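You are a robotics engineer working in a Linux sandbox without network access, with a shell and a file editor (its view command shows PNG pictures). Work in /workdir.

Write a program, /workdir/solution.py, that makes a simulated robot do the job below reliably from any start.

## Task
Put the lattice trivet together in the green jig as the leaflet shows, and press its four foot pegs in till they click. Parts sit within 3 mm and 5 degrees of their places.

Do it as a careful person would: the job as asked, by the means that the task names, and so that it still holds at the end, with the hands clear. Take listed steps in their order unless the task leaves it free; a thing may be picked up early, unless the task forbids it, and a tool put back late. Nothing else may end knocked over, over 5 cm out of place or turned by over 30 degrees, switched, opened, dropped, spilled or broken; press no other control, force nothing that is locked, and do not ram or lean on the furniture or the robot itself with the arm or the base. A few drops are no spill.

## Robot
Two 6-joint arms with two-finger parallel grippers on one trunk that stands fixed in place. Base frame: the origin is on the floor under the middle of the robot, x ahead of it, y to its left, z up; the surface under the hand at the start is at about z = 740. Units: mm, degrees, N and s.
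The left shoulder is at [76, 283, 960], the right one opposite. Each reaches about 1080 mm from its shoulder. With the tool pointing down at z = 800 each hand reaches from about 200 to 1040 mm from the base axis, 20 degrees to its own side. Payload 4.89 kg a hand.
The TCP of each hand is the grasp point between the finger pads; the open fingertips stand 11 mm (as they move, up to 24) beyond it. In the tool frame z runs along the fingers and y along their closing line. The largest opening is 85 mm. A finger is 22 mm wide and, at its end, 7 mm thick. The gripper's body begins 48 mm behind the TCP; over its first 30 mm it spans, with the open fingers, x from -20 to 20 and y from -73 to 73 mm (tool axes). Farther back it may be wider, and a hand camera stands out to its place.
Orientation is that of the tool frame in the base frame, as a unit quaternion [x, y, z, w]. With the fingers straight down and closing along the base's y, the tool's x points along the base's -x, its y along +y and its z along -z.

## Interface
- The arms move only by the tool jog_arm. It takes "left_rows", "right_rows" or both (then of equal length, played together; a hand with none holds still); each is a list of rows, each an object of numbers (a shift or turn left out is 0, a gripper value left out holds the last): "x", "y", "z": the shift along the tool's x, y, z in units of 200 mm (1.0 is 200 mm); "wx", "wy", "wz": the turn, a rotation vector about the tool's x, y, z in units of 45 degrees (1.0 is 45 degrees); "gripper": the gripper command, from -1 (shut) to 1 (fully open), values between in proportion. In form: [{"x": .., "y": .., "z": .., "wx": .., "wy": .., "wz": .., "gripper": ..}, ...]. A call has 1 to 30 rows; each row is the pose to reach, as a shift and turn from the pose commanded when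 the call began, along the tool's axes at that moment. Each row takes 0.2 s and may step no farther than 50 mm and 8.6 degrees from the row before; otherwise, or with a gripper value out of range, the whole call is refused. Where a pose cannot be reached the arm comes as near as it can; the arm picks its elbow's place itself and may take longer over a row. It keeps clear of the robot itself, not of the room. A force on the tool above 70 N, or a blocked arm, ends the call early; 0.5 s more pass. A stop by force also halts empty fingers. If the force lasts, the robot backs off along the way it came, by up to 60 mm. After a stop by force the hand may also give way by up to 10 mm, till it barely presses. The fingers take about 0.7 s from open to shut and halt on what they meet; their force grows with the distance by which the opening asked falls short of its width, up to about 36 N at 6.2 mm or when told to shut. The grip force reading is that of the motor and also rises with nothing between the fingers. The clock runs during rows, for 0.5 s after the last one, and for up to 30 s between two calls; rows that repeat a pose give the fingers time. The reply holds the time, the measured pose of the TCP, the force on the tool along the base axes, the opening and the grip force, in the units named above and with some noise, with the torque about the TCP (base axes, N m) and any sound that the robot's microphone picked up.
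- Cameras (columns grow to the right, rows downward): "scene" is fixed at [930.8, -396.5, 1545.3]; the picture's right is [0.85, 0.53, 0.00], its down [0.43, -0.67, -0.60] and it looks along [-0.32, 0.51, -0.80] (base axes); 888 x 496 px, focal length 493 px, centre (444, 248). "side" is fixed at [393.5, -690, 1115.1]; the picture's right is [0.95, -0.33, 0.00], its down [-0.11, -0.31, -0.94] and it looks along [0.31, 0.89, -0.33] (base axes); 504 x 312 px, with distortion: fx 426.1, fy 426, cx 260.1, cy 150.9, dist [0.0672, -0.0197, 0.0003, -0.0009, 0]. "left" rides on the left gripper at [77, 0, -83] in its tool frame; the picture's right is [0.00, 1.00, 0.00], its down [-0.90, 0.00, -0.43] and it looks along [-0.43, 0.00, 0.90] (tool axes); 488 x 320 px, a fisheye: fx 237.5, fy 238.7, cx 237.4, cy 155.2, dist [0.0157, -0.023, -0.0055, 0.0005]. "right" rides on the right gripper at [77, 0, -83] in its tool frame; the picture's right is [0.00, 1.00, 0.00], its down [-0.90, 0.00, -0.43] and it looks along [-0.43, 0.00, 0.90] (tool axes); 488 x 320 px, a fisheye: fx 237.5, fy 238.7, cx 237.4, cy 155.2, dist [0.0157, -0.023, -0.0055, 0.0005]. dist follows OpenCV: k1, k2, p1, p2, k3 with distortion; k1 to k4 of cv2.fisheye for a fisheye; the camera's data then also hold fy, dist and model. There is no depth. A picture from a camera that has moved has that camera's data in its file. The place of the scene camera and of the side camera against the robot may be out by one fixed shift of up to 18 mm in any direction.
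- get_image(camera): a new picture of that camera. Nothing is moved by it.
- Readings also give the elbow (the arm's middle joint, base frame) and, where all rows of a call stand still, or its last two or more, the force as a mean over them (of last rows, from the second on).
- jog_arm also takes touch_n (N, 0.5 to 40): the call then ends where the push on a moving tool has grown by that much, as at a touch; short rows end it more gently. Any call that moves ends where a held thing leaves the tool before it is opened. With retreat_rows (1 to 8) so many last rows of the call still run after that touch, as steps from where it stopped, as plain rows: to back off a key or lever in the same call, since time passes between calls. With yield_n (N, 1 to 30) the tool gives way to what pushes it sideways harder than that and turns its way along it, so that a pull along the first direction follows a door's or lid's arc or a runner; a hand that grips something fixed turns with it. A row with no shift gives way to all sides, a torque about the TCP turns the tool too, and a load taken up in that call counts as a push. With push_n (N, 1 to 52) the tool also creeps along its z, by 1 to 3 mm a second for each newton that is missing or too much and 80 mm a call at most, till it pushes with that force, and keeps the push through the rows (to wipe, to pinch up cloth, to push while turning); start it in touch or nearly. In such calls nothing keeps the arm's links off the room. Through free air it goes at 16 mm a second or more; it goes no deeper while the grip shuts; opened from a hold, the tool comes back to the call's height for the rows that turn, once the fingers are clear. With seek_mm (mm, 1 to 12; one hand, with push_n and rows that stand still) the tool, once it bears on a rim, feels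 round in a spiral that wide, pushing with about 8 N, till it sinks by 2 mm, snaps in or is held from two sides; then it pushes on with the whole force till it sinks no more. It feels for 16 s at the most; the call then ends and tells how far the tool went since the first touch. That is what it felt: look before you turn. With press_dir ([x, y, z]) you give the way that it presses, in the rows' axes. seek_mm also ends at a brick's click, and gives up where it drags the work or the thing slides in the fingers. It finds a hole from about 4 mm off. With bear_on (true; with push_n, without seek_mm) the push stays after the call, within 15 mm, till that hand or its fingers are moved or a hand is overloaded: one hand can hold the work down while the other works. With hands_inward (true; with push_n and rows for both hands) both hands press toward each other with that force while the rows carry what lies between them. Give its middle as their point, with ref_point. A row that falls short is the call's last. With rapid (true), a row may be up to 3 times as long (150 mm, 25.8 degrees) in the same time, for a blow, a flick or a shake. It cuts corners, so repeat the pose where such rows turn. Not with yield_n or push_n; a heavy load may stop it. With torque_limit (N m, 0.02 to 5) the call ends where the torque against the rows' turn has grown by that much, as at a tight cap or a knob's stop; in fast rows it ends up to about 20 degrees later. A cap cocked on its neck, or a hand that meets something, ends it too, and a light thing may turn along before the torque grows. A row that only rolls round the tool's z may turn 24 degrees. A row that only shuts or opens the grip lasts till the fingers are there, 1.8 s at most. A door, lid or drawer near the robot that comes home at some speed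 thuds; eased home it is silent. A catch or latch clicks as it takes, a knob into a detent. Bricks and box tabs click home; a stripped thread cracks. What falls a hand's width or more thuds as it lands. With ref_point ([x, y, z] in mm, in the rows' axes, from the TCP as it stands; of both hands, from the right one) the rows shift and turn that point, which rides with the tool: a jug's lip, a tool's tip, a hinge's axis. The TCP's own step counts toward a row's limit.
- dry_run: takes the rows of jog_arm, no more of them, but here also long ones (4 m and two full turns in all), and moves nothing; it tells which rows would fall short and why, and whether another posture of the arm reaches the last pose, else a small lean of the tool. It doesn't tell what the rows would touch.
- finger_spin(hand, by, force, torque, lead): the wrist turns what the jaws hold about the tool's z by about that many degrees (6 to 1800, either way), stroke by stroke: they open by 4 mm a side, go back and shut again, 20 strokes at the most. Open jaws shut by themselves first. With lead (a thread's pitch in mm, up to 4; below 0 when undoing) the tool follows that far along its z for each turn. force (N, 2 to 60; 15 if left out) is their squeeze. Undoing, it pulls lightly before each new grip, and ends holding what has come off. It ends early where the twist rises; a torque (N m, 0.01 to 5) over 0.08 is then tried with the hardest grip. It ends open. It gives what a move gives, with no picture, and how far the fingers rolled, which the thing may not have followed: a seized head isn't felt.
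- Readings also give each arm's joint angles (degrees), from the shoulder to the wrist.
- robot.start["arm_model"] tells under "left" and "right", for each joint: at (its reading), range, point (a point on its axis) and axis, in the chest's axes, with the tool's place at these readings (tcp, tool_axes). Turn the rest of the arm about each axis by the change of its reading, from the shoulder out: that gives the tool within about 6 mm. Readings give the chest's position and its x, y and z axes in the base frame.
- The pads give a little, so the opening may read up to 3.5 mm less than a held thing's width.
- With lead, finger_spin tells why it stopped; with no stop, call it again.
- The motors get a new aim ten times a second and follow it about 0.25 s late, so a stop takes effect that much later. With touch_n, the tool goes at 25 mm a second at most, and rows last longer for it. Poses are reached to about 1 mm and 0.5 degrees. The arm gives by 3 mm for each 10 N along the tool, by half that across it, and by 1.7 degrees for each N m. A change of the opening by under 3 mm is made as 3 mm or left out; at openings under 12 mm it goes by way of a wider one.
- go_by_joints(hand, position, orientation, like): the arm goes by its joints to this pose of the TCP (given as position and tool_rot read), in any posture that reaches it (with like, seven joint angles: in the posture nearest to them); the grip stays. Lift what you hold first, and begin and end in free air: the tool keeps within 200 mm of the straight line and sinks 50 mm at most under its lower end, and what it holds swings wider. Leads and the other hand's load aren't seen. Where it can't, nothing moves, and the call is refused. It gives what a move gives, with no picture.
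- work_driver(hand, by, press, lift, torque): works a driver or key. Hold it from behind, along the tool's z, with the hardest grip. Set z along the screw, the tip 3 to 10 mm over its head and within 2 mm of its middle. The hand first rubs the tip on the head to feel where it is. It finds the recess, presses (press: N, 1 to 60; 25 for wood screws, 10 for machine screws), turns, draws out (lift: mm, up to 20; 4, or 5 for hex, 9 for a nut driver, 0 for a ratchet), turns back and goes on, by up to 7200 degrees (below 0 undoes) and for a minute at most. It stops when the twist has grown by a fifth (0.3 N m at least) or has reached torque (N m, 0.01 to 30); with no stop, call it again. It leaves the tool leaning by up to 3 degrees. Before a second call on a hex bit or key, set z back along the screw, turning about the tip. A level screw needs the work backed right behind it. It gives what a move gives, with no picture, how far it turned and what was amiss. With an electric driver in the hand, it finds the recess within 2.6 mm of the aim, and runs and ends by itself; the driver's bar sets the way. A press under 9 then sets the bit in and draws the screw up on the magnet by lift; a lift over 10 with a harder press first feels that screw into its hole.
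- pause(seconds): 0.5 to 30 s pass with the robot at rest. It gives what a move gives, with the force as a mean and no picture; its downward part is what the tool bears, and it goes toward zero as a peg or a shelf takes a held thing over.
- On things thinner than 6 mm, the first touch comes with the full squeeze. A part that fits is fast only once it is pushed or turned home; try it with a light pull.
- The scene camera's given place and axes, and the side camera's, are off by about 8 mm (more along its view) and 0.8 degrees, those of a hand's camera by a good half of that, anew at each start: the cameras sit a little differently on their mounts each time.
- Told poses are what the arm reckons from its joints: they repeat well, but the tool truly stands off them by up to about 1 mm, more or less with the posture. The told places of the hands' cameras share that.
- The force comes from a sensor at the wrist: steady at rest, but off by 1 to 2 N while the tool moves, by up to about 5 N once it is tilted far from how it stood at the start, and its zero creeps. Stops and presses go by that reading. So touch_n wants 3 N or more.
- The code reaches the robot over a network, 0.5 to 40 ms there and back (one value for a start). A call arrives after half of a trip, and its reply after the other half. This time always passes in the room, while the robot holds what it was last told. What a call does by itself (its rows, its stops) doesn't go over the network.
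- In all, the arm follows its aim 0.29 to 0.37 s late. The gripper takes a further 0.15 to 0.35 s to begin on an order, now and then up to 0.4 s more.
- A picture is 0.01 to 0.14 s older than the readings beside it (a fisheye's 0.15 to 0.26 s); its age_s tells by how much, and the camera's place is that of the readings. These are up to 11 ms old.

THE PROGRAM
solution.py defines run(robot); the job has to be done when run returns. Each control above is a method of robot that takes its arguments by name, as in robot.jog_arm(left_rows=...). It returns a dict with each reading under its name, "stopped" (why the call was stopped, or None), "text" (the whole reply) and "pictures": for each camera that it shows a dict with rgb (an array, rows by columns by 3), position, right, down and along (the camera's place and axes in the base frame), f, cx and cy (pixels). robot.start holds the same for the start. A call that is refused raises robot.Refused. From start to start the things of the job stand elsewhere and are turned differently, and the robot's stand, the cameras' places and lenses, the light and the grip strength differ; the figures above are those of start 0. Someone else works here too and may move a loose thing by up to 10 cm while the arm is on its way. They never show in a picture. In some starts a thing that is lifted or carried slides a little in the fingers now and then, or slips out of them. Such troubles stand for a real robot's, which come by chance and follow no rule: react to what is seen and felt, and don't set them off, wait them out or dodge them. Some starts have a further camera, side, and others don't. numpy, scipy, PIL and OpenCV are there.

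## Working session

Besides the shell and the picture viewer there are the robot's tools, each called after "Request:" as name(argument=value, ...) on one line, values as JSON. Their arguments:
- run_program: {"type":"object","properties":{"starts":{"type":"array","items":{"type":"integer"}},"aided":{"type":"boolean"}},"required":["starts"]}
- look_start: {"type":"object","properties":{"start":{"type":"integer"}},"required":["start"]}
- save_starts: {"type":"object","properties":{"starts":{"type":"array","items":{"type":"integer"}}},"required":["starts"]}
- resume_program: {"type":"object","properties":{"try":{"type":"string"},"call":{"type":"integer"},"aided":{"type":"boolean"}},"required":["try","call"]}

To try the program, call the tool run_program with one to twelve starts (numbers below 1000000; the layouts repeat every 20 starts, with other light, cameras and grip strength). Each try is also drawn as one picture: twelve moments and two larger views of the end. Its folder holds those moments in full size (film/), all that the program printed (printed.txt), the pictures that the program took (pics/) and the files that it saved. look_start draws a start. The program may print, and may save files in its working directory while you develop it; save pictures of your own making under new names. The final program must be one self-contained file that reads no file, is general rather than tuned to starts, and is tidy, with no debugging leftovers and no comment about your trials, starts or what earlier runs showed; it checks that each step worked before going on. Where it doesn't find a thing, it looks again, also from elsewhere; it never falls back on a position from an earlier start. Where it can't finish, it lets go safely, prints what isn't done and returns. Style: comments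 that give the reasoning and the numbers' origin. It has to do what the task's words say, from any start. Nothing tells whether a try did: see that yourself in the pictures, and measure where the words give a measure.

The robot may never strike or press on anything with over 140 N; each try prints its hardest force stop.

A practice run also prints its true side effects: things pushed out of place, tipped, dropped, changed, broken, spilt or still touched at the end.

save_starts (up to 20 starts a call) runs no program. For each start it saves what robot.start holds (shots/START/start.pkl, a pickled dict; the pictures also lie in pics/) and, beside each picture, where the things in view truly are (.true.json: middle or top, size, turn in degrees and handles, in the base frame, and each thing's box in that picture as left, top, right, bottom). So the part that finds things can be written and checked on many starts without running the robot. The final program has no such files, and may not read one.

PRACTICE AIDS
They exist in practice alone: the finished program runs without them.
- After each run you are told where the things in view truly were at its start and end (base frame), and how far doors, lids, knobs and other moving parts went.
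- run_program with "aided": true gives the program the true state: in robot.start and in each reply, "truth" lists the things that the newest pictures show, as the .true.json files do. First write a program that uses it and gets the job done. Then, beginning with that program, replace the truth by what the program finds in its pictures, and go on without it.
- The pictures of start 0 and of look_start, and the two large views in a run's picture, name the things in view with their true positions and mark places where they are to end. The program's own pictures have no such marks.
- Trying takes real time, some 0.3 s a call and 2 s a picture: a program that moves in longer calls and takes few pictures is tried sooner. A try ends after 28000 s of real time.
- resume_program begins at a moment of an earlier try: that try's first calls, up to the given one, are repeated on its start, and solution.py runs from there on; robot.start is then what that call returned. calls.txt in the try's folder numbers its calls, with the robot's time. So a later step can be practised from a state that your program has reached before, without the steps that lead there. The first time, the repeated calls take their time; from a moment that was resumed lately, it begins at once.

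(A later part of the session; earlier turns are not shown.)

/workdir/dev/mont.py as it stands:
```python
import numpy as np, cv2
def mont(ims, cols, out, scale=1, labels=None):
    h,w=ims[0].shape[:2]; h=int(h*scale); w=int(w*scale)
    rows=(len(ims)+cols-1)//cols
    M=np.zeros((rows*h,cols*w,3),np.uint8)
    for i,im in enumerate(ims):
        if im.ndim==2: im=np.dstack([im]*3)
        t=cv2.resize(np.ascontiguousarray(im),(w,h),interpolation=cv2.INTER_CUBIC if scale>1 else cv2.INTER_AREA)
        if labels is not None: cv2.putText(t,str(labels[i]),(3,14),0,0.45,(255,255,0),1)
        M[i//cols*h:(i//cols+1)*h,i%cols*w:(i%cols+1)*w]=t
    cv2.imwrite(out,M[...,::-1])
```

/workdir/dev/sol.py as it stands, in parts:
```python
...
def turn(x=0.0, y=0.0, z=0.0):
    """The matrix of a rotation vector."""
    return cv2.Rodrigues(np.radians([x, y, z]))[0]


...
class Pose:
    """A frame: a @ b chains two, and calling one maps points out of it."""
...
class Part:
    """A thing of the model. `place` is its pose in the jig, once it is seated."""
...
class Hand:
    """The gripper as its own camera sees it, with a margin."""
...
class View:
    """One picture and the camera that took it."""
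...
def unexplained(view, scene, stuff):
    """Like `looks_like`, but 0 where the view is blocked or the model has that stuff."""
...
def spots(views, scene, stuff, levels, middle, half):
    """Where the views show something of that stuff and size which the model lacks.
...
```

Request:
run_program(starts=[28,30,31,32,33,35], aided=true)

```text
start 28: the program ran to its end; ended at 69 s after 36 calls; force stops 0; side effects: none; picture: runs/008_start28/film.png
truly, at the start (base frame, mm): drilled walnut slat middle [596.0, 315.0, 769.0], turned -88.0 degrees; drilled maple slat middle [652.0, -175.0, 769.0], turned -92.0 degrees; plain walnut slat middle [540.0, 315.0, 769.0], turned -89.0 degrees; plain maple slat middle [708.0, -175.0, 769.0], turned -91.0 degrees; plain walnut slat middle [708.0, 315.0, 769.0], turned -91.0 degrees; plain maple slat middle [596.0, -175.0, 769.0], turned -89.0 degrees; drilled walnut slat middle [652.0, 315.0, 769.0], turned -92.0 degrees; drilled maple slat middle [540.0, -175.0, 769.0], turned -88.0 degrees; foot peg middle [758.0, 145.0, 774.0], turned -90.0 degrees; foot peg middle [758.0, 95.0, 774.0], turned -90.0 degrees; foot peg middle [758.0, 45.0, 774.0], turned -90.0 degrees; foot peg middle [758.0, -5.0, 774.0], turned -90.0 degrees; trivet jig middle [603.0, 70.0, 766.0], turned -90.0 degrees; trivet kit board middle [645.0, 70.0, 757.0], turned -90.0 degrees
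truly, at the end (base frame, mm): drilled walnut slat middle [596.0, 315.0, 769.0], turned -88.0 degrees; drilled maple slat middle [652.0, -175.0, 769.0], turned -92.0 degrees; plain walnut slat middle [540.0, 315.0, 769.0], turned -89.0 degrees; plain maple slat middle [708.0, -175.0, 769.0], turned -91.0 degrees; plain walnut slat middle [708.0, 315.0, 769.0], turned -91.0 degrees; plain maple slat middle [596.0, -175.0, 769.0], turned -89.0 degrees; drilled walnut slat middle [652.0, 315.0, 769.0], turned -92.0 degrees; drilled maple slat middle [540.0, -175.0, 769.0], turned -88.0 degrees; foot peg middle [758.0, 145.0, 774.0], turned -90.0 degrees; foot peg middle [758.0, 95.0, 774.0], turned -90.0 degrees; foot peg middle [758.0, 45.0, 774.0], turned -90.0 degrees; foot peg middle [758.0, -5.0, 774.0], turned -90.0 degrees; trivet leaflet middle [943.0, 34.0, 873.0], turned -90.0 degrees; trivet kit board middle [645.0, 70.0, 757.0], turned -90.0 degrees; trivet jig middle [603.0, 70.0, 766.0], turned -90.0 degrees
jig [598.    68.56 773.45   0.     0.    -0.74]
calib left [  0.88   2.26   2.96  -0.47   0.23  -0.41 603.15  70.06 772.54  -0.24] 5 rms 0.13
calib right [ -2.89   4.61  -0.27  -0.32   0.27  -0.36 603.91  71.29 772.04  -0.13] 5 rms 0.16
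[603.0, 70.0, 766.0]

start 30: the program ran to its end; ended at 69 s after 36 calls; force stops 0; side effects: none; picture: runs/008_start30/film.png
truly, at the start (base frame, mm): drilled walnut slat middle [696.0, 215.0, 769.0], turned -88.0 degrees; drilled maple slat middle [752.0, -275.0, 769.0], turned -92.0 degrees; plain walnut slat middle [640.0, 215.0, 769.0], turned -89.0 degrees; plain maple slat middle [808.0, -275.0, 769.0], turned -91.0 degrees; plain walnut slat middle [808.0, 215.0, 769.0], turned -91.0 degrees; plain maple slat middle [696.0, -275.0, 769.0], turned -89.0 degrees; drilled walnut slat middle [752.0, 215.0, 769.0], turned -92.0 degrees; drilled maple slat middle [640.0, -275.0, 769.0], turned -88.0 degrees; foot peg middle [858.0, 45.0, 774.0], turned -90.0 degrees; foot peg middle [858.0, -5.0, 774.0], turned -90.0 degrees; foot peg middle [858.0, -55.0, 774.0], turned -90.0 degrees; foot peg middle [858.0, -105.0, 774.0], turned -90.0 degrees; trivet jig middle [703.0, -30.0, 766.0], turned -90.0 degrees; trivet kit board middle [745.0, -30.0, 757.0], turned -90.0 degrees
truly, at the end (base frame, mm): drilled walnut slat middle [696.0, 215.0, 769.0], turned -88.0 degrees; drilled maple slat middle [752.0, -275.0, 769.0], turned -92.0 degrees; plain walnut slat middle [640.0, 215.0, 769.0], turned -89.0 degrees; plain maple slat middle [808.0, -275.0, 769.0], turned -91.0 degrees; plain walnut slat middle [808.0, 215.0, 769.0], turned -91.0 degrees; plain maple slat middle [696.0, -275.0, 769.0], turned -89.0 degrees; drilled walnut slat middle [752.0, 215.0, 769.0], turned -92.0 degrees; drilled maple slat middle [640.0, -275.0, 769.0], turned -88.0 degrees; foot peg middle [858.0, 45.0, 774.0], turned -90.0 degrees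; foot peg middle [858.0, -5.0, 774.0], turned -90.0 degrees; foot peg middle [858.0, -55.0, 774.0], turned -90.0 degrees; foot peg middle [858.0, -105.0, 774.0], turned -90.0 degrees; trivet leaflet middle [1025.0, -48.0, 873.0], turned -90.0 degrees; trivet kit board middle [745.0, -30.0, 757.0], turned -90.0 degrees; trivet jig middle [703.0, -30.0, 766.0], turned -90.0 degrees; oak drawer pull middle [455.0, -740.0, 754.0], turned 87.0 degrees
jig [701.71 -27.17 779.5    0.     0.     0.24]
calib right [ -2.83  -1.21   7.8    0.09  -0.14   0.39 703.7  -30.33 772.01  -0.18] 5 rms 0.12
calib left [  1.67   0.65  -6.46   0.26   0.47   0.15 702.96 -30.47 771.67  -0.31] 5 rms 0.17
[703.0, -30.0, 766.0]

start 31: the program crashed; ended at 72 s after 36 calls; force stops 0; side effects: none; picture: runs/008_start31/film.png
truly, at the start (base frame, mm): drilled walnut slat middle [746.0, 365.0, 769.0], turned -88.0 degrees; drilled maple slat middle [802.0, -125.0, 769.0], turned -92.0 degrees; plain walnut slat middle [690.0, 365.0, 769.0], turned -89.0 degrees; plain maple slat middle [858.0, -125.0, 769.0], turned -91.0 degrees; plain walnut slat middle [858.0, 365.0, 769.0], turned -91.0 degrees; plain maple slat middle [746.0, -125.0, 769.0], turned -89.0 degrees; drilled walnut slat middle [802.0, 365.0, 769.0], turned -92.0 degrees; drilled maple slat middle [690.0, -125.0, 769.0], turned -88.0 degrees; foot peg middle [908.0, 195.0, 774.0], turned -90.0 degrees; foot peg middle [908.0, 145.0, 774.0], turned -90.0 degrees; foot peg middle [908.0, 95.0, 774.0], turned -90.0 degrees; foot peg middle [908.0, 45.0, 774.0], turned -90.0 degrees
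truly, at the end (base frame, mm): drilled walnut slat middle [746.0, 365.0, 769.0], turned -88.0 degrees; drilled maple slat middle [802.0, -125.0, 769.0], turned -92.0 degrees; plain walnut slat middle [690.0, 365.0, 769.0], turned -89.0 degrees; plain maple slat middle [858.0, -125.0, 769.0], turned -91.0 degrees; plain walnut slat middle [858.0, 365.0, 769.0], turned -91.0 degrees; plain maple slat middle [746.0, -125.0, 769.0], turned -89.0 degrees; drilled walnut slat middle [802.0, 365.0, 769.0], turned -92.0 degrees; drilled maple slat middle [690.0, -125.0, 769.0], turned -88.0 degrees; foot peg middle [908.0, 195.0, 774.0], turned -90.0 degrees; foot peg middle [908.0, 145.0, 774.0], turned -90.0 degrees; foot peg middle [908.0, 95.0, 774.0], turned -90.0 degrees; foot peg middle [908.0, 45.0, 774.0], turned -90.0 degrees; trivet kit board middle [795.0, 120.0, 757.0], turned -90.0 degrees; trivet jig middle [753.0, 120.0, 766.0], turned -90.0 degrees; trivet leaflet middle [1084.0, 98.0, 873.0], turned -89.0 degrees
jig [756.4  121.58 765.89   0.     0.    -0.17]
calib left [ -2.35   1.72  -6.37   0.49   0.36   0.18 753.01 120.96 772.17  -0.17] 5 rms 0.10
calib right [ -0.02   2.33   6.31   0.16  -0.19   0.69 752.93 121.64 773.55  -0.22] 5 rms 0.10
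Traceback (most recent call last):
  File "solution.py", line 950, in run
    print([t for t in robot.start['truth'] if 'jig' in t['name']][0]['centre'])
          ~~~~~~~~~~~~~~~~~~~~~~~~~~~~~~~~~~~~~~~~~~~~~~~~~~~~~~~^^^
IndexError: list index out of range

start 32: the program ran to its end; ended at 71 s after 36 calls; force stops 0; side effects: none; picture: runs/008_start32/film.png
truly, at the start (base frame, mm): drilled walnut slat middle [746.0, 365.0, 769.0], turned -88.0 degrees; drilled maple slat middle [802.0, -125.0, 769.0], turned -92.0 degrees; plain walnut slat middle [690.0, 365.0, 769.0], turned -89.0 degrees; plain maple slat middle [858.0, -125.0, 769.0], turned -91.0 degrees; plain walnut slat middle [858.0, 365.0, 769.0], turned -91.0 degrees; plain maple slat middle [746.0, -125.0, 769.0], turned -89.0 degrees; drilled walnut slat middle [802.0, 365.0, 769.0], turned -92.0 degrees; drilled maple slat middle [690.0, -125.0, 769.0], turned -88.0 degrees; foot peg middle [908.0, 195.0, 774.0], turned -90.0 degrees; foot peg middle [908.0, 145.0, 774.0], turned -90.0 degrees; foot peg middle [908.0, 95.0, 774.0], turned -90.0 degrees; foot peg middle [908.0, 45.0, 774.0], turned -90.0 degrees; trivet jig middle [753.0, 120.0, 766.0], turned -90.0 degrees; trivet kit board middle [795.0, 120.0, 757.0], turned -90.0 degrees
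truly, at the end (base frame, mm): drilled walnut slat middle [746.0, 365.0, 769.0], turned -88.0 degrees; drilled maple slat middle [802.0, -125.0, 769.0], turned -92.0 degrees; plain walnut slat middle [690.0, 365.0, 769.0], turned -89.0 degrees; plain maple slat middle [858.0, -125.0, 769.0], turned -91.0 degrees; plain walnut slat middle [858.0, 365.0, 769.0], turned -91.0 degrees; plain maple slat middle [746.0, -125.0, 769.0], turned -89.0 degrees; drilled walnut slat middle [802.0, 365.0, 769.0], turned -92.0 degrees; drilled maple slat middle [690.0, -125.0, 769.0], turned -88.0 degrees; foot peg middle [908.0, 195.0, 774.0], turned -90.0 degrees; foot peg middle [908.0, 145.0, 774.0], turned -90.0 degrees; foot peg middle [908.0, 95.0, 774.0], turned -90.0 degrees; foot peg middle [908.0, 45.0, 774.0], turned -90.0 degrees; trivet kit board middle [795.0, 120.0, 757.0], turned -90.0 degrees; trivet jig middle [753.0, 120.0, 766.0], turned -90.0 degrees; trivet leaflet middle [1082.0, 145.0, 873.0], turned -93.0 degrees
jig [749.01 124.12 767.8    0.     0.     0.33]
calib left [ -3.28   5.78  -1.18  -0.01  -0.31   0.36 753.88 120.09 771.86  -0.12] 5 rms 0.13
calib right [  3.9    3.86   2.63  -0.4    0.02   0.02 753.47 119.58 772.62  -0.02] 5 rms 0.15
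[753.0, 120.0, 766.0]

start 33: the program ran to its end; ended at 71 s after 36 calls; force stops 0; side effects: none; picture: runs/008_start33/film.png
truly, at the start (base frame, mm): drilled walnut slat middle [746.0, 365.0, 769.0], turned -88.0 degrees; drilled maple slat middle [802.0, -125.0, 769.0], turned -92.0 degrees; plain walnut slat middle [690.0, 365.0, 769.0], turned -89.0 degrees; plain maple slat middle [858.0, -125.0, 769.0], turned -91.0 degrees; plain walnut slat middle [858.0, 365.0, 769.0], turned -91.0 degrees; plain maple slat middle [746.0, -125.0, 769.0], turned -89.0 degrees; drilled walnut slat middle [802.0, 365.0, 769.0], turned -92.0 degrees; drilled maple slat middle [690.0, -125.0, 769.0], turned -88.0 degrees; foot peg middle [908.0, 195.0, 774.0], turned -90.0 degrees; foot peg middle [908.0, 145.0, 774.0], turned -90.0 degrees; foot peg middle [908.0, 95.0, 774.0], turned -90.0 degrees; foot peg middle [908.0, 45.0, 774.0], turned -90.0 degrees; trivet jig middle [753.0, 120.0, 766.0], turned -90.0 degrees
truly, at the end (base frame, mm): drilled walnut slat middle [746.0, 365.0, 769.0], turned -88.0 degrees; drilled maple slat middle [802.0, -125.0, 769.0], turned -92.0 degrees; plain walnut slat middle [690.0, 365.0, 769.0], turned -89.0 degrees; plain maple slat middle [858.0, -125.0, 769.0], turned -91.0 degrees; plain walnut slat middle [858.0, 365.0, 769.0], turned -91.0 degrees; plain maple slat middle [746.0, -125.0, 769.0], turned -89.0 degrees; drilled walnut slat middle [802.0, 365.0, 769.0], turned -92.0 degrees; drilled maple slat middle [690.0, -125.0, 769.0], turned -88.0 degrees; foot peg middle [908.0, 195.0, 774.0], turned -90.0 degrees; foot peg middle [908.0, 145.0, 774.0], turned -90.0 degrees; foot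 peg middle [908.0, 95.0, 774.0], turned -90.0 degrees; foot peg middle [908.0, 45.0, 774.0], turned -90.0 degrees; trivet kit board middle [795.0, 120.0, 757.0], turned -90.0 degrees; trivet jig middle [753.0, 120.0, 766.0], turned -90.0 degrees; trivet leaflet middle [1083.0, 138.0, 873.0], turned -91.0 degrees
jig [752.34 118.1  781.46   0.     0.    -0.53]
calib left [  2.54  -3.53   8.85  -0.12  -0.1   -0.4  753.62 120.1  772.19  -0.18] 5 rms 0.17
calib right [  0.7   -1.63  13.6    0.15   0.06   0.47 753.75 119.38 771.35  -0.4 ] 5 rms 0.25
[753.0, 120.0, 766.0]

start 35: the program ran to its end; ended at 71 s after 36 calls; force stops 0; side effects: none; picture: runs/008_start35/film.png
truly, at the start (base frame, mm): drilled walnut slat middle [596.0, 265.0, 769.0], turned -88.0 degrees; drilled maple slat middle [652.0, -225.0, 769.0], turned -92.0 degrees; plain walnut slat middle [540.0, 265.0, 769.0], turned -89.0 degrees; plain maple slat middle [708.0, -225.0, 769.0], turned -91.0 degrees; plain walnut slat middle [708.0, 265.0, 769.0], turned -91.0 degrees; plain maple slat middle [596.0, -225.0, 769.0], turned -89.0 degrees; drilled walnut slat middle [652.0, 265.0, 769.0], turned -92.0 degrees; drilled maple slat middle [540.0, -225.0, 769.0], turned -88.0 degrees; foot peg middle [758.0, 95.0, 774.0], turned -90.0 degrees; foot peg middle [758.0, 45.0, 774.0], turned -90.0 degrees; foot peg middle [758.0, -5.0, 774.0], turned -90.0 degrees; foot peg middle [758.0, -55.0, 774.0], turned -90.0 degrees; trivet jig middle [603.0, 20.0, 766.0], turned -90.0 degrees; trivet kit board middle [645.0, 20.0, 757.0], turned -90.0 degrees
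truly, at the end (base frame, mm): drilled walnut slat middle [596.0, 265.0, 769.0], turned -88.0 degrees; drilled maple slat middle [652.0, -225.0, 769.0], turned -92.0 degrees; plain walnut slat middle [540.0, 265.0, 769.0], turned -89.0 degrees; plain maple slat middle [708.0, -225.0, 769.0], turned -91.0 degrees; plain walnut slat middle [708.0, 265.0, 769.0], turned -91.0 degrees; plain maple slat middle [596.0, -225.0, 769.0], turned -89.0 degrees; drilled walnut slat middle [652.0, 265.0, 769.0], turned -92.0 degrees; drilled maple slat middle [540.0, -225.0, 769.0], turned -88.0 degrees; foot peg middle [758.0, 95.0, 774.0], turned -90.0 degrees; foot peg middle [758.0, 45.0, 774.0], turned -90.0 degrees; foot peg middle [758.0, -5.0, 774.0], turned -90.0 degrees; foot peg middle [758.0, -55.0, 774.0], turned -90.0 degrees; trivet leaflet middle [935.0, 35.0, 873.0], turned -88.0 degrees; trivet kit board middle [645.0, 20.0, 757.0], turned -90.0 degrees; trivet jig middle [603.0, 20.0, 766.0], turned -90.0 degrees
jig [603.88  20.83 773.41   0.     0.    -0.2 ]
calib left [ -3.12  -0.94   1.04  -0.03   0.43   0.17 603.83  19.84 772.22  -0.14] 5 rms 0.09
calib right [  4.3    1.99   5.83   0.08   0.21   0.17 603.41  19.31 773.31  -0.17] 5 rms 0.14
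[603.0, 20.0, 766.0]
```

```bash
cd /workdir; cat > dev/off.py <<'E'
import sys,pickle,time,glob; sys.path.insert(0,'/workdir/dev')
from sol import *
import sol
from mont import mont
np.set_printoptions(precision=2,suppress=True,linewidth=200)
def unpack(d):
    p=dict(d['pic']); p['rgb']=cv2.imdecode(p['rgb'],1); v=View(p); v.pose=Pose(*d['pose']); v.hand=[Hand(Pose(*d['hand']),d['gap'])]
    v.rgb=v.rgb*d['gain'].astype('f4'); v.truth=d['truth']; return v
def nearest(views,word,p):
    c=[t for v in views for t in v.truth if word in t['name']]
    return min(c,key=lambda t:np.linalg.norm(np.array(t['centre'])-p)) if c else None
def u8(a): return np.clip(a,0,255).astype('u1')
E
cat > dev/t8.py <<'E'
from off import *
ims=[]
for f in sorted(glob.glob('/workdir/runs/008*/stock.pkl')):
  for d in pickle.load(open(f,'rb')):
    jig=Part('jig',Pose(d['jig'][:3],turn(z=d['jig'][5]))); V=[unpack(v) for v in d['views']]; z=jig.pose.p[2]-13
    out=f[-17:-10]+' %d'%len(V)
    for stuff in ('walnut','maple','peg'):
        t=time.time(); S=spots(V,[jig],stuff,[z+(27 if stuff=='peg' else 20)],jig.pose((42,d['side']*190,0))[:2],(200,260))
        out+='\n   %s %.1fs '%(stuff,time.time()-t)
        for sc,p in S:
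            tr=nearest(V,stuff,p.p); out+='%.2f(%d) '%(sc,np.linalg.norm(p.p[:2]-tr['centre'][:2]) if tr else -1)
    print(out)
    if len(ims)<9:
        v=V[1]; ims+=[u8(v.rgb)] if 0 else []
        for v in V[:3] if d['side']>0 and len(ims)==0 or d['side']<0 and len(ims)==3 else V[1:2] if len(ims)>=6 else []:
            e=np.dstack([unexplained(v,[jig],s) for s in ('walnut','peg','maple')]); ims.append(u8(v.rgb*.5+e.clip(0)*200))
mont(ims,3,'/tmp/a.png',.9)
E
python3 dev/t8.py
```

```text
start28 3
   walnut 0.5s 0.74(2) 0.70(2) 0.65(0) 0.57(0) 0.19(261) 0.15(248) 0.14(95) 0.13(118) 
   maple 0.4s 0.70(293) 0.26(429) 0.19(228) 0.18(428) 0.13(359) 0.13(584) 0.12(344) 0.12(286) 
   peg 0.1s 0.91(2) 0.88(2) 0.88(3) 0.56(11) 0.26(50) 0.25(256) 0.22(226) 0.20(131) 
start28 3
   walnut 0.4s 0.20(227) 0.20(295) 0.14(356) 0.13(429) 0.12(573) 0.12(246) 
   maple 0.4s 0.91(1) 0.90(1) 0.88(1) 0.87(1) 0.35(291) 0.21(262) 0.16(192) 0.16(248) 
   peg 0.1s 0.88(0) 0.86(1) 0.83(0) 0.42(10) 0.28(51) 0.24(256) 0.22(226) 0.20(59) 
start30 3
   walnut 0.4s 0.20(229) 0.13(359) 0.11(569) 0.10(427) 
   maple 0.5s 0.93(1) 0.90(1) 0.88(1) 0.85(1) 0.35(124) 0.27(145) 0.26(147) 0.24(100) 
   peg 0.1s 0.87(1) 0.87(1) 0.83(1) 0.43(12) 0.29(51) 0.25(259) 0.22(227) 0.20(60) 
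start30 3
   walnut 0.5s 0.70(3) 0.69(2) 0.67(0) 0.59(0) 0.21(261) 0.17(248) 0.14(100) 0.14(128) 
   maple 0.5s 0.62(288) 0.33(401) 0.30(352) 0.27(242) 0.22(427) 0.21(228) 0.17(346) 0.15(451) 
   peg 0.2s 0.90(2) 0.86(2) 0.85(3) 0.48(10) 0.25(258) 0.25(60) 0.22(225) 0.20(54) 
start32 3
   walnut 0.4s 0.75(1) 0.70(1) 0.66(1) 0.54(1) 0.18(261) 0.17(247) 0.14(112) 0.14(106) 
   maple 0.4s 0.66(332) 0.35(413) 0.31(471) 0.18(229) 0.17(338) 0.14(197) 0.14(558) 0.13(357) 
   peg 0.1s 0.88(1) 0.85(3) 0.84(1) 0.49(11) 0.25(256) 0.23(59) 0.23(225) 0.20(132) 
start32 3
   walnut 0.4s 0.22(229) 0.13(358) 0.12(562) 0.11(420) 0.11(246) 
   maple 0.4s 0.92(1) 0.91(1) 0.90(1) 0.78(1) 0.59(200) 0.31(330) 0.25(214) 0.23(260) 
   peg 0.1s 0.87(1) 0.83(1) 0.69(2) 0.44(12) 0.26(61) 0.26(57) 0.25(256) 0.24(59) 
start33 3
   walnut 0.4s 0.76(2) 0.71(2) 0.67(0) 0.60(0) 0.20(261) 0.15(248) 0.14(105) 0.14(109) 
   maple 0.4s 0.61(289) 0.33(413) 0.28(424) 0.27(242) 0.20(228) 0.13(359) 0.12(556) 0.12(457) 
   peg 0.1s 0.92(2) 0.89(3) 0.85(3) 0.57(11) 0.25(258) 0.24(52) 0.22(225) 0.20(132) 
start33 3
   walnut 0.3s 0.17(229) 0.13(428) 0.12(359) 0.11(246) 
   maple 0.4s 0.94(1) 0.92(0) 0.85(1) 0.84(1) 0.40(116) 0.31(277) 0.22(93) 0.21(260) 
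   peg 0.1s 0.78(1) 0.74(1) 0.70(2) 0.42(14) 0.26(60) 0.26(55) 0.25(257) 0.22(57) 
start35 3
   walnut 0.4s 0.73(3) 0.70(3) 0.68(1) 0.63(0) 0.19(261) 0.16(248) 0.14(96) 0.13(126) 
   maple 0.4s 0.67(290) 0.27(422) 0.22(432) 0.19(228) 0.16(474) 0.13(359) 0.13(587) 0.12(247) 
   peg 0.1s 0.89(1) 0.86(3) 0.84(3) 0.53(11) 0.26(256) 0.22(225) 0.21(58) 0.20(136) 
start35 3
   walnut 0.4s 0.22(297) 0.19(229) 0.14(358) 0.11(565) 0.10(420) 0.10(246) 
   maple 0.4s 0.90(1) 0.87(1) 0.86(1) 0.84(1) 0.36(267) 0.20(260) 0.17(248) 0.15(328) 
   peg 0.1s 0.91(2) 0.89(1) 0.88(1) 0.49(14) 0.25(257) 0.22(227) 0.20(131) 0.19(60) 
```

View /tmp/a.png

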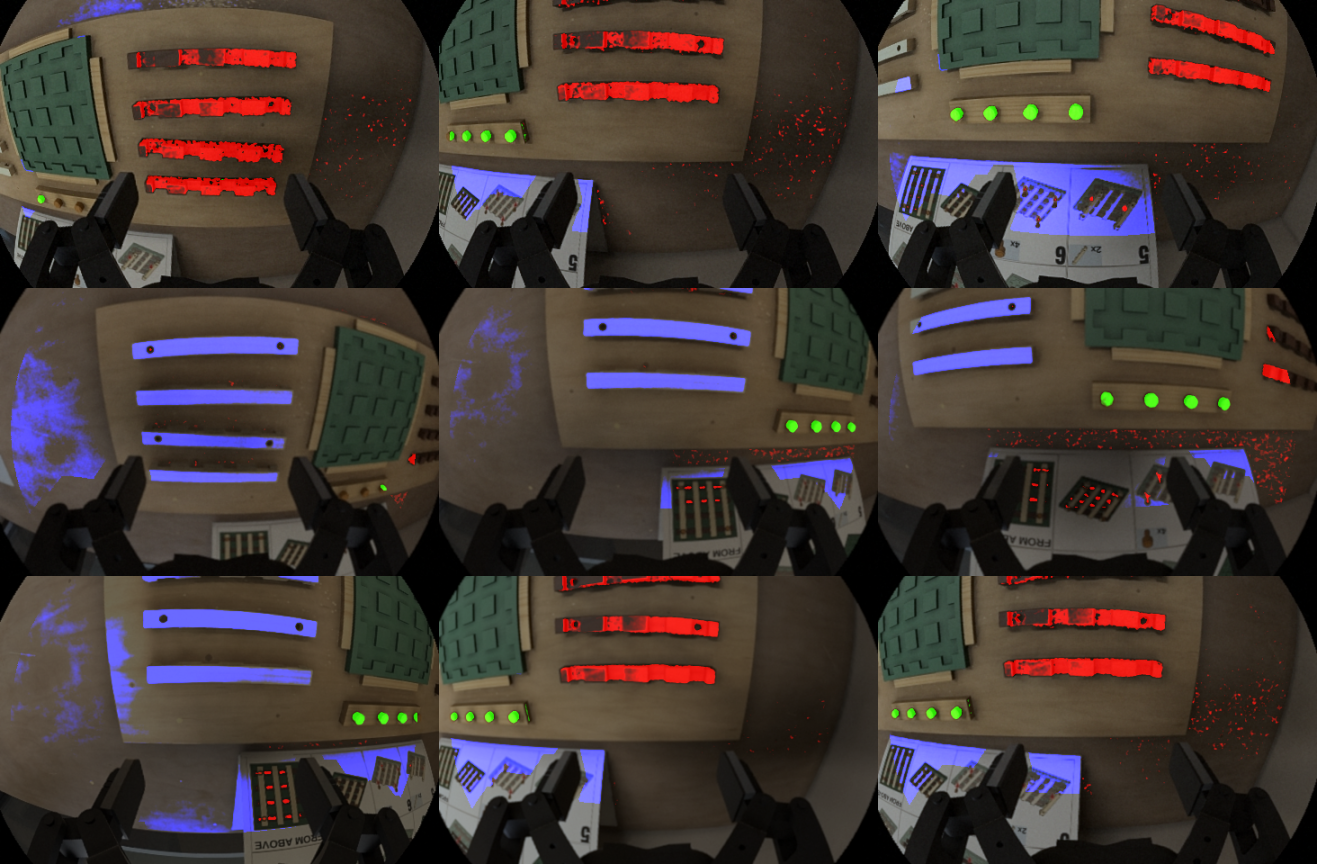

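```bash
cd /workdir; ls; ls src dev; wc -l src/*; cat src/a_model.py
```

```text
__pycache__
dev
pics
runs
shots
solution.py
src
start0
dev:
arm.py
build.sh
cam0.py
exp1.py
exp2.py
exp3.py
explore_lib.py
mont.py
off.py
sol.py
t1.py
t2.py
t3.py
t4.py
t5.py
t6.py
t7.py
t8.py
vis.py

src:
a_model.py
b_vision.py
c_arm.py
d_job.py
  254 src/a_model.py
  320 src/b_vision.py
  150 src/c_arm.py
  211 src/d_job.py
  935 total
"""Put the lattice trivet together in its jig and press the four foot pegs in.

The leaflet's order: drilled walnut slats into the outer grooves, notches up;
plain walnut slats into the inner ones; plain maple slats across the inner
notches, notches down; drilled maple slats across the outer ones; a peg into
each corner.

The parts fit with about 0.5 mm to spare on a side, less than the arms and the
cameras are true to. So the program keeps a model of the kit, draws it as a
hand camera should see it, and shifts each part until its edges lie on those in
the picture. A held part and its place are measured in the same picture, where
the camera's error cancels. Touch then tells whether the part went in.

Units are mm, degrees and N.
"""
import copy
import functools
import itertools

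import cv2
import numpy as np
from scipy.optimize import least_squares
from scipy.spatial.transform import Rotation


# ------------------------------------------------------------------ geometry

def turn(x=0.0, y=0.0, z=0.0):
    """The matrix of a rotation vector."""
    return cv2.Rodrigues(np.radians([x, y, z]))[0]


def turn_of(matrix):
    """The rotation vector of a matrix."""
    return Rotation.from_matrix(matrix).as_rotvec(degrees=True)


def wrap(angle, period=360):
    return (angle + period / 2) % period - period / 2


class Pose:
    """A frame: a @ b chains two, and calling one maps points out of it."""

    def __init__(self, p=(0, 0, 0), R=np.eye(3)):
        self.p, self.R = np.array(p, float), np.array(R, float)

    def __matmul__(self, other):
        return Pose(self(other.p), self.R @ other.R)

    def __call__(self, points):
        return np.asarray(points, float) @ self.R.T + self.p

    def inv(self):
        return Pose(-self.R.T @ self.p, self.R.T)

    def vector(self):
        return np.r_[self.p, turn_of(self.R)]

    def nudged(self, vector):
        """Shifted and turned along its own axes."""
        return self @ Pose(vector[:3], turn(*vector[3:]))

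    def turned(self, x=0.0, y=0.0, z=0.0):
        return self @ Pose(R=turn(x, y, z))

    def raised(self, dz):
        return Pose(self.p + (0, 0, dz), self.R)

    def yaw(self):
        return np.degrees(np.arctan2(self.R[1, 0], self.R[0, 0]))

    def levelled(self, z):
        """Upright, with the same heading, at height z."""
        return Pose((*self.p[:2], z), turn(z=self.yaw()))


DOWN = np.diag([-1.0, 1.0, -1.0])       # fingers down, camera toward the robot


def attitude(yaw=0.0, lean=0.0, roll=0.0):
    """A tool's orientation. A lean above 0 lowers the camera's side."""
    return turn(z=yaw) @ turn(roll, -lean) @ DOWN


def angles_of(R):
    """The yaw, lean and roll that `attitude` takes to give R."""
    q = Rotation.from_matrix(R @ DOWN).as_quat()
    yaw = wrap(2 * np.degrees(np.arctan2(q[2], q[3])))
    tilt = turn_of(turn(z=-yaw) @ R @ DOWN)
    return np.array([yaw, -tilt[1], tilt[0]])


def between(a, b, shares):
    """Tool poses from a to b. The yaw never passes 180, where the wrist ends."""
    first, last = angles_of(a.R), angles_of(b.R)
    return [Pose(a.p + t * (b.p - a.p), attitude(*(first + t * (last - first))))
            for t in shares]


def grid(*axes):
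    return np.array(list(itertools.product(*axes)), float)


# ------------------------------------------------------------------- the kit
# Sizes are those of the kit's parts, measured in close pictures of them.

LINES = np.array([-69.0, -23.0, 23.0, 69.0])    # grooves and notches, 46 apart
LENGTH, WIDTH, HEIGHT = 180.0, 18.0, 20.0       # a slat
NOTCH, HOLE = 19.2, 4.5                         # notch's width, hole's radius
JIG, JIG_HEIGHT = 197.6, 13.0
GROOVE_LENGTH, GROOVE_WIDTH, GROOVE_DEPTH = 181.0, 18.9, 4.7
HEAD, HEAD_HEIGHT = 8.0, 13.0                   # a peg's head: radius, height
STEM, STEM_LENGTH = 4.0, 16.0
BOARD_X, BOARD_Y = (-118, 202), (-390, 390)     # the kit's board, from the jig
BOARD_HEIGHT, RACK_HEIGHT = 19.0, 14.0
TABLE = 740.0                                   # roughly; the task gives it

# Places in the jig's frame, whose origin is the middle of its top. A slat's
# origin is its middle, with x along it; a peg's is the middle of its head.
SLAT_Z = HEIGHT / 2 - GROOVE_DEPTH
PEG_Z = SLAT_Z + HEIGHT / 2 + HEAD_HEIGHT / 2
STEPS = (
    [('walnut', abs(x) > 46, Pose((x, 0, SLAT_Z), turn(z=90))) for x in LINES[[0, 3, 1, 2]]]
    + [('maple', abs(y) > 46, Pose((0, y, SLAT_Z))) for y in LINES[[2, 1, 3, 0]]]
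    + [('peg', False, Pose((x, y, PEG_Z))) for y in LINES[[0, 3]] for x in LINES[[3, 0]]])

# The colour of a top face, and how bright a side face is beside it.
COLOURS = {'board': ((165, 138, 102), 0.6), 'jig': ((80, 122, 96), 0.3),
           'walnut': ((72, 48, 42), 0.5), 'maple': ((240, 232, 205), 0.58),
           'peg': ((170, 112, 52), 0.62), 'rack': ((195, 168, 120), 0.55),
           'hand': ((25, 25, 25), 1.0)}


class Solid:
    """A box, or the upright cylinder in it. Edges near a `masked` one aren't used."""

    def __init__(self, x, y, z, cylinder=False, masked=False, holes=()):
        self.lo, self.hi = np.sort([x, y, z], axis=1).T.astype(float)
        self.cylinder, self.masked, self.holes = cylinder, masked, holes
        self.corners = grid(x, y, z)
        self.points = grid(*np.linspace(self.lo, self.hi, 4).T)


def both(half):
    return -half, half


def lands(length, cut):
    """What is left of a length between four cuts."""
    edges = np.ravel([LINES - cut / 2, LINES + cut / 2], 'F')
    return np.r_[-length / 2, edges, length / 2].reshape(-1, 2)


@functools.lru_cache(None)
def shape(stuff, drilled):
    if stuff == 'jig':
        whole, top = both(JIG / 2), (-GROOVE_DEPTH, 0)
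        solids = [Solid(whole, whole, (-JIG_HEIGHT, -GROOVE_DEPTH))]
        solids += [Solid(x, y, top)
                   for x, y in itertools.product(lands(GROOVE_LENGTH, GROOVE_WIDTH), repeat=2)]
        for side in both(1):
            rim = side * GROOVE_LENGTH / 2, side * JIG / 2
            solids += [Solid(whole, rim, top), Solid(rim, whole, top)]
            # The jig has 1.2 mm of play between four battens, so they say nothing of its place.
            batten, low = (side * 100, side * 112), (-JIG_HEIGHT, -5)
            solids += [Solid(batten, both(70), low, masked=True),
                       Solid(both(70), batten, low, masked=True)]
        return solids
    if stuff == 'rack':                         # the piece of it round one peg
        return [Solid(both(12), both(25), (-RACK_HEIGHT, 0))]
    if stuff == 'peg':                          # the head's top is bevelled by 1 mm
        top = HEAD_HEIGHT / 2
        return [Solid(both(r), both(r), z, cylinder=True) for r, z in (
            (HEAD - 1, (top - 1, top)), (HEAD, (-top, top - 1)), (STEM, (-top - STEM_LENGTH, -top)))]
    notched = HEIGHT / 2 if stuff == 'walnut' else -HEIGHT / 2
    spine = Solid(both(LENGTH / 2), both(WIDTH / 2), (-notched, 0),
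                  holes=LINES[[0, 3]] if drilled else ())
    return [spine] + [Solid(x, both(WIDTH / 2), (0, notched)) for x in lands(LENGTH, NOTCH)]


class Part:
    """A thing of the model. `place` is its pose in the jig, once it is seated."""

    def __init__(self, stuff, pose, drilled=False):
        self.stuff, self.pose, self.drilled, self.place = stuff, pose, drilled, None

    @property
    def solids(self):
        return shape(self.stuff, self.drilled)

    @property
    def name(self):
        return name_of(self.stuff, self.drilled)

    def outline(self):
        """Points round the part, in its own frame, no more than 10 mm apart."""
        if self.stuff != 'peg':
            return grid(np.linspace(*both(LENGTH / 2), 19), both(WIDTH / 2), both(HEIGHT / 2))
        ring = np.array([turn(z=a)[:, 0] for a in range(0, 360, 30)])
        top = HEAD_HEIGHT / 2
        return np.vstack([ring * r + (0, 0, z)
                          for r, z in ((HEAD, top), (HEAD, -top), (STEM, -top - STEM_LENGTH))])


def name_of(stuff, drilled):
    if stuff == 'peg':
        return 'foot peg'
    return f"{'drilled' if drilled else 'plain'} {stuff} slat"


# ------------------------------------------------------------------ the hand

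FINGER, FINGER_THICKNESS = 22.0, 7.5


def tip_of(gap):
    """How far the fingertips stand beyond the TCP: they swing back as they open."""
    return float(np.interp(gap, [20, 45, 65, 85], [24, 22.5, 18, 11]))


class Hand:
    """The gripper as its own camera sees it, with a margin."""

    stuff = 'hand'

    def __init__(self, pose, gap):
        self.pose, tip, half = pose, tip_of(gap), gap / 2
        self.solids = [Solid(both(30), both(45), (-90, -48), masked=True)]
        for x, y, z in ((11, (half, half + 7.5), (tip - 38, tip)),
                        (9, (half + 5, half + 16), (tip - 40, tip - 8)),
                        (14, (half + 1, half + 30), (tip - 55, tip - 33)),
                        (20, (half * 0.6, half + 20), (-70, tip - 50)),
                        (14, (half + 15, half * 0.4 + 58), (-70, tip - 45))):
            self.solids += [Solid(both(x), side * np.array(y), z, masked=True) for side in both(1)]


@functools.lru_cache(None)
def hand_points(gap):
    """Where the hand would touch something first, in the tool's frame."""
    tip, half = tip_of(gap), gap / 2
    across = np.linspace(*both(FINGER / 2), 5)
    pads = half, half + FINGER_THICKNESS
    one_side = np.vstack([
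        grid(across, pads, (tip, tip - 10, tip - 20)),
        grid(across, [half + 15], [tip - 25]),                      # finger's back
        grid((-14, 0, 14), [half + 30], [tip - 42]),                # its joint
        grid((-20, 0, 20), [half * 0.3 + 60], (-60, -80)),          # the knuckle
        grid((-38, 0, 38), (0, 38), (-95, -150)),                   # the body
        grid((-58,), (0, 20), (-83,)),                              # the box on its back
        [(x, y, z) for x, z in ((77, -79), (99, -90)) for y in (0, 14)]])       # the camera
    return np.vstack([one_side, one_side * (1, -1, 1)])
```

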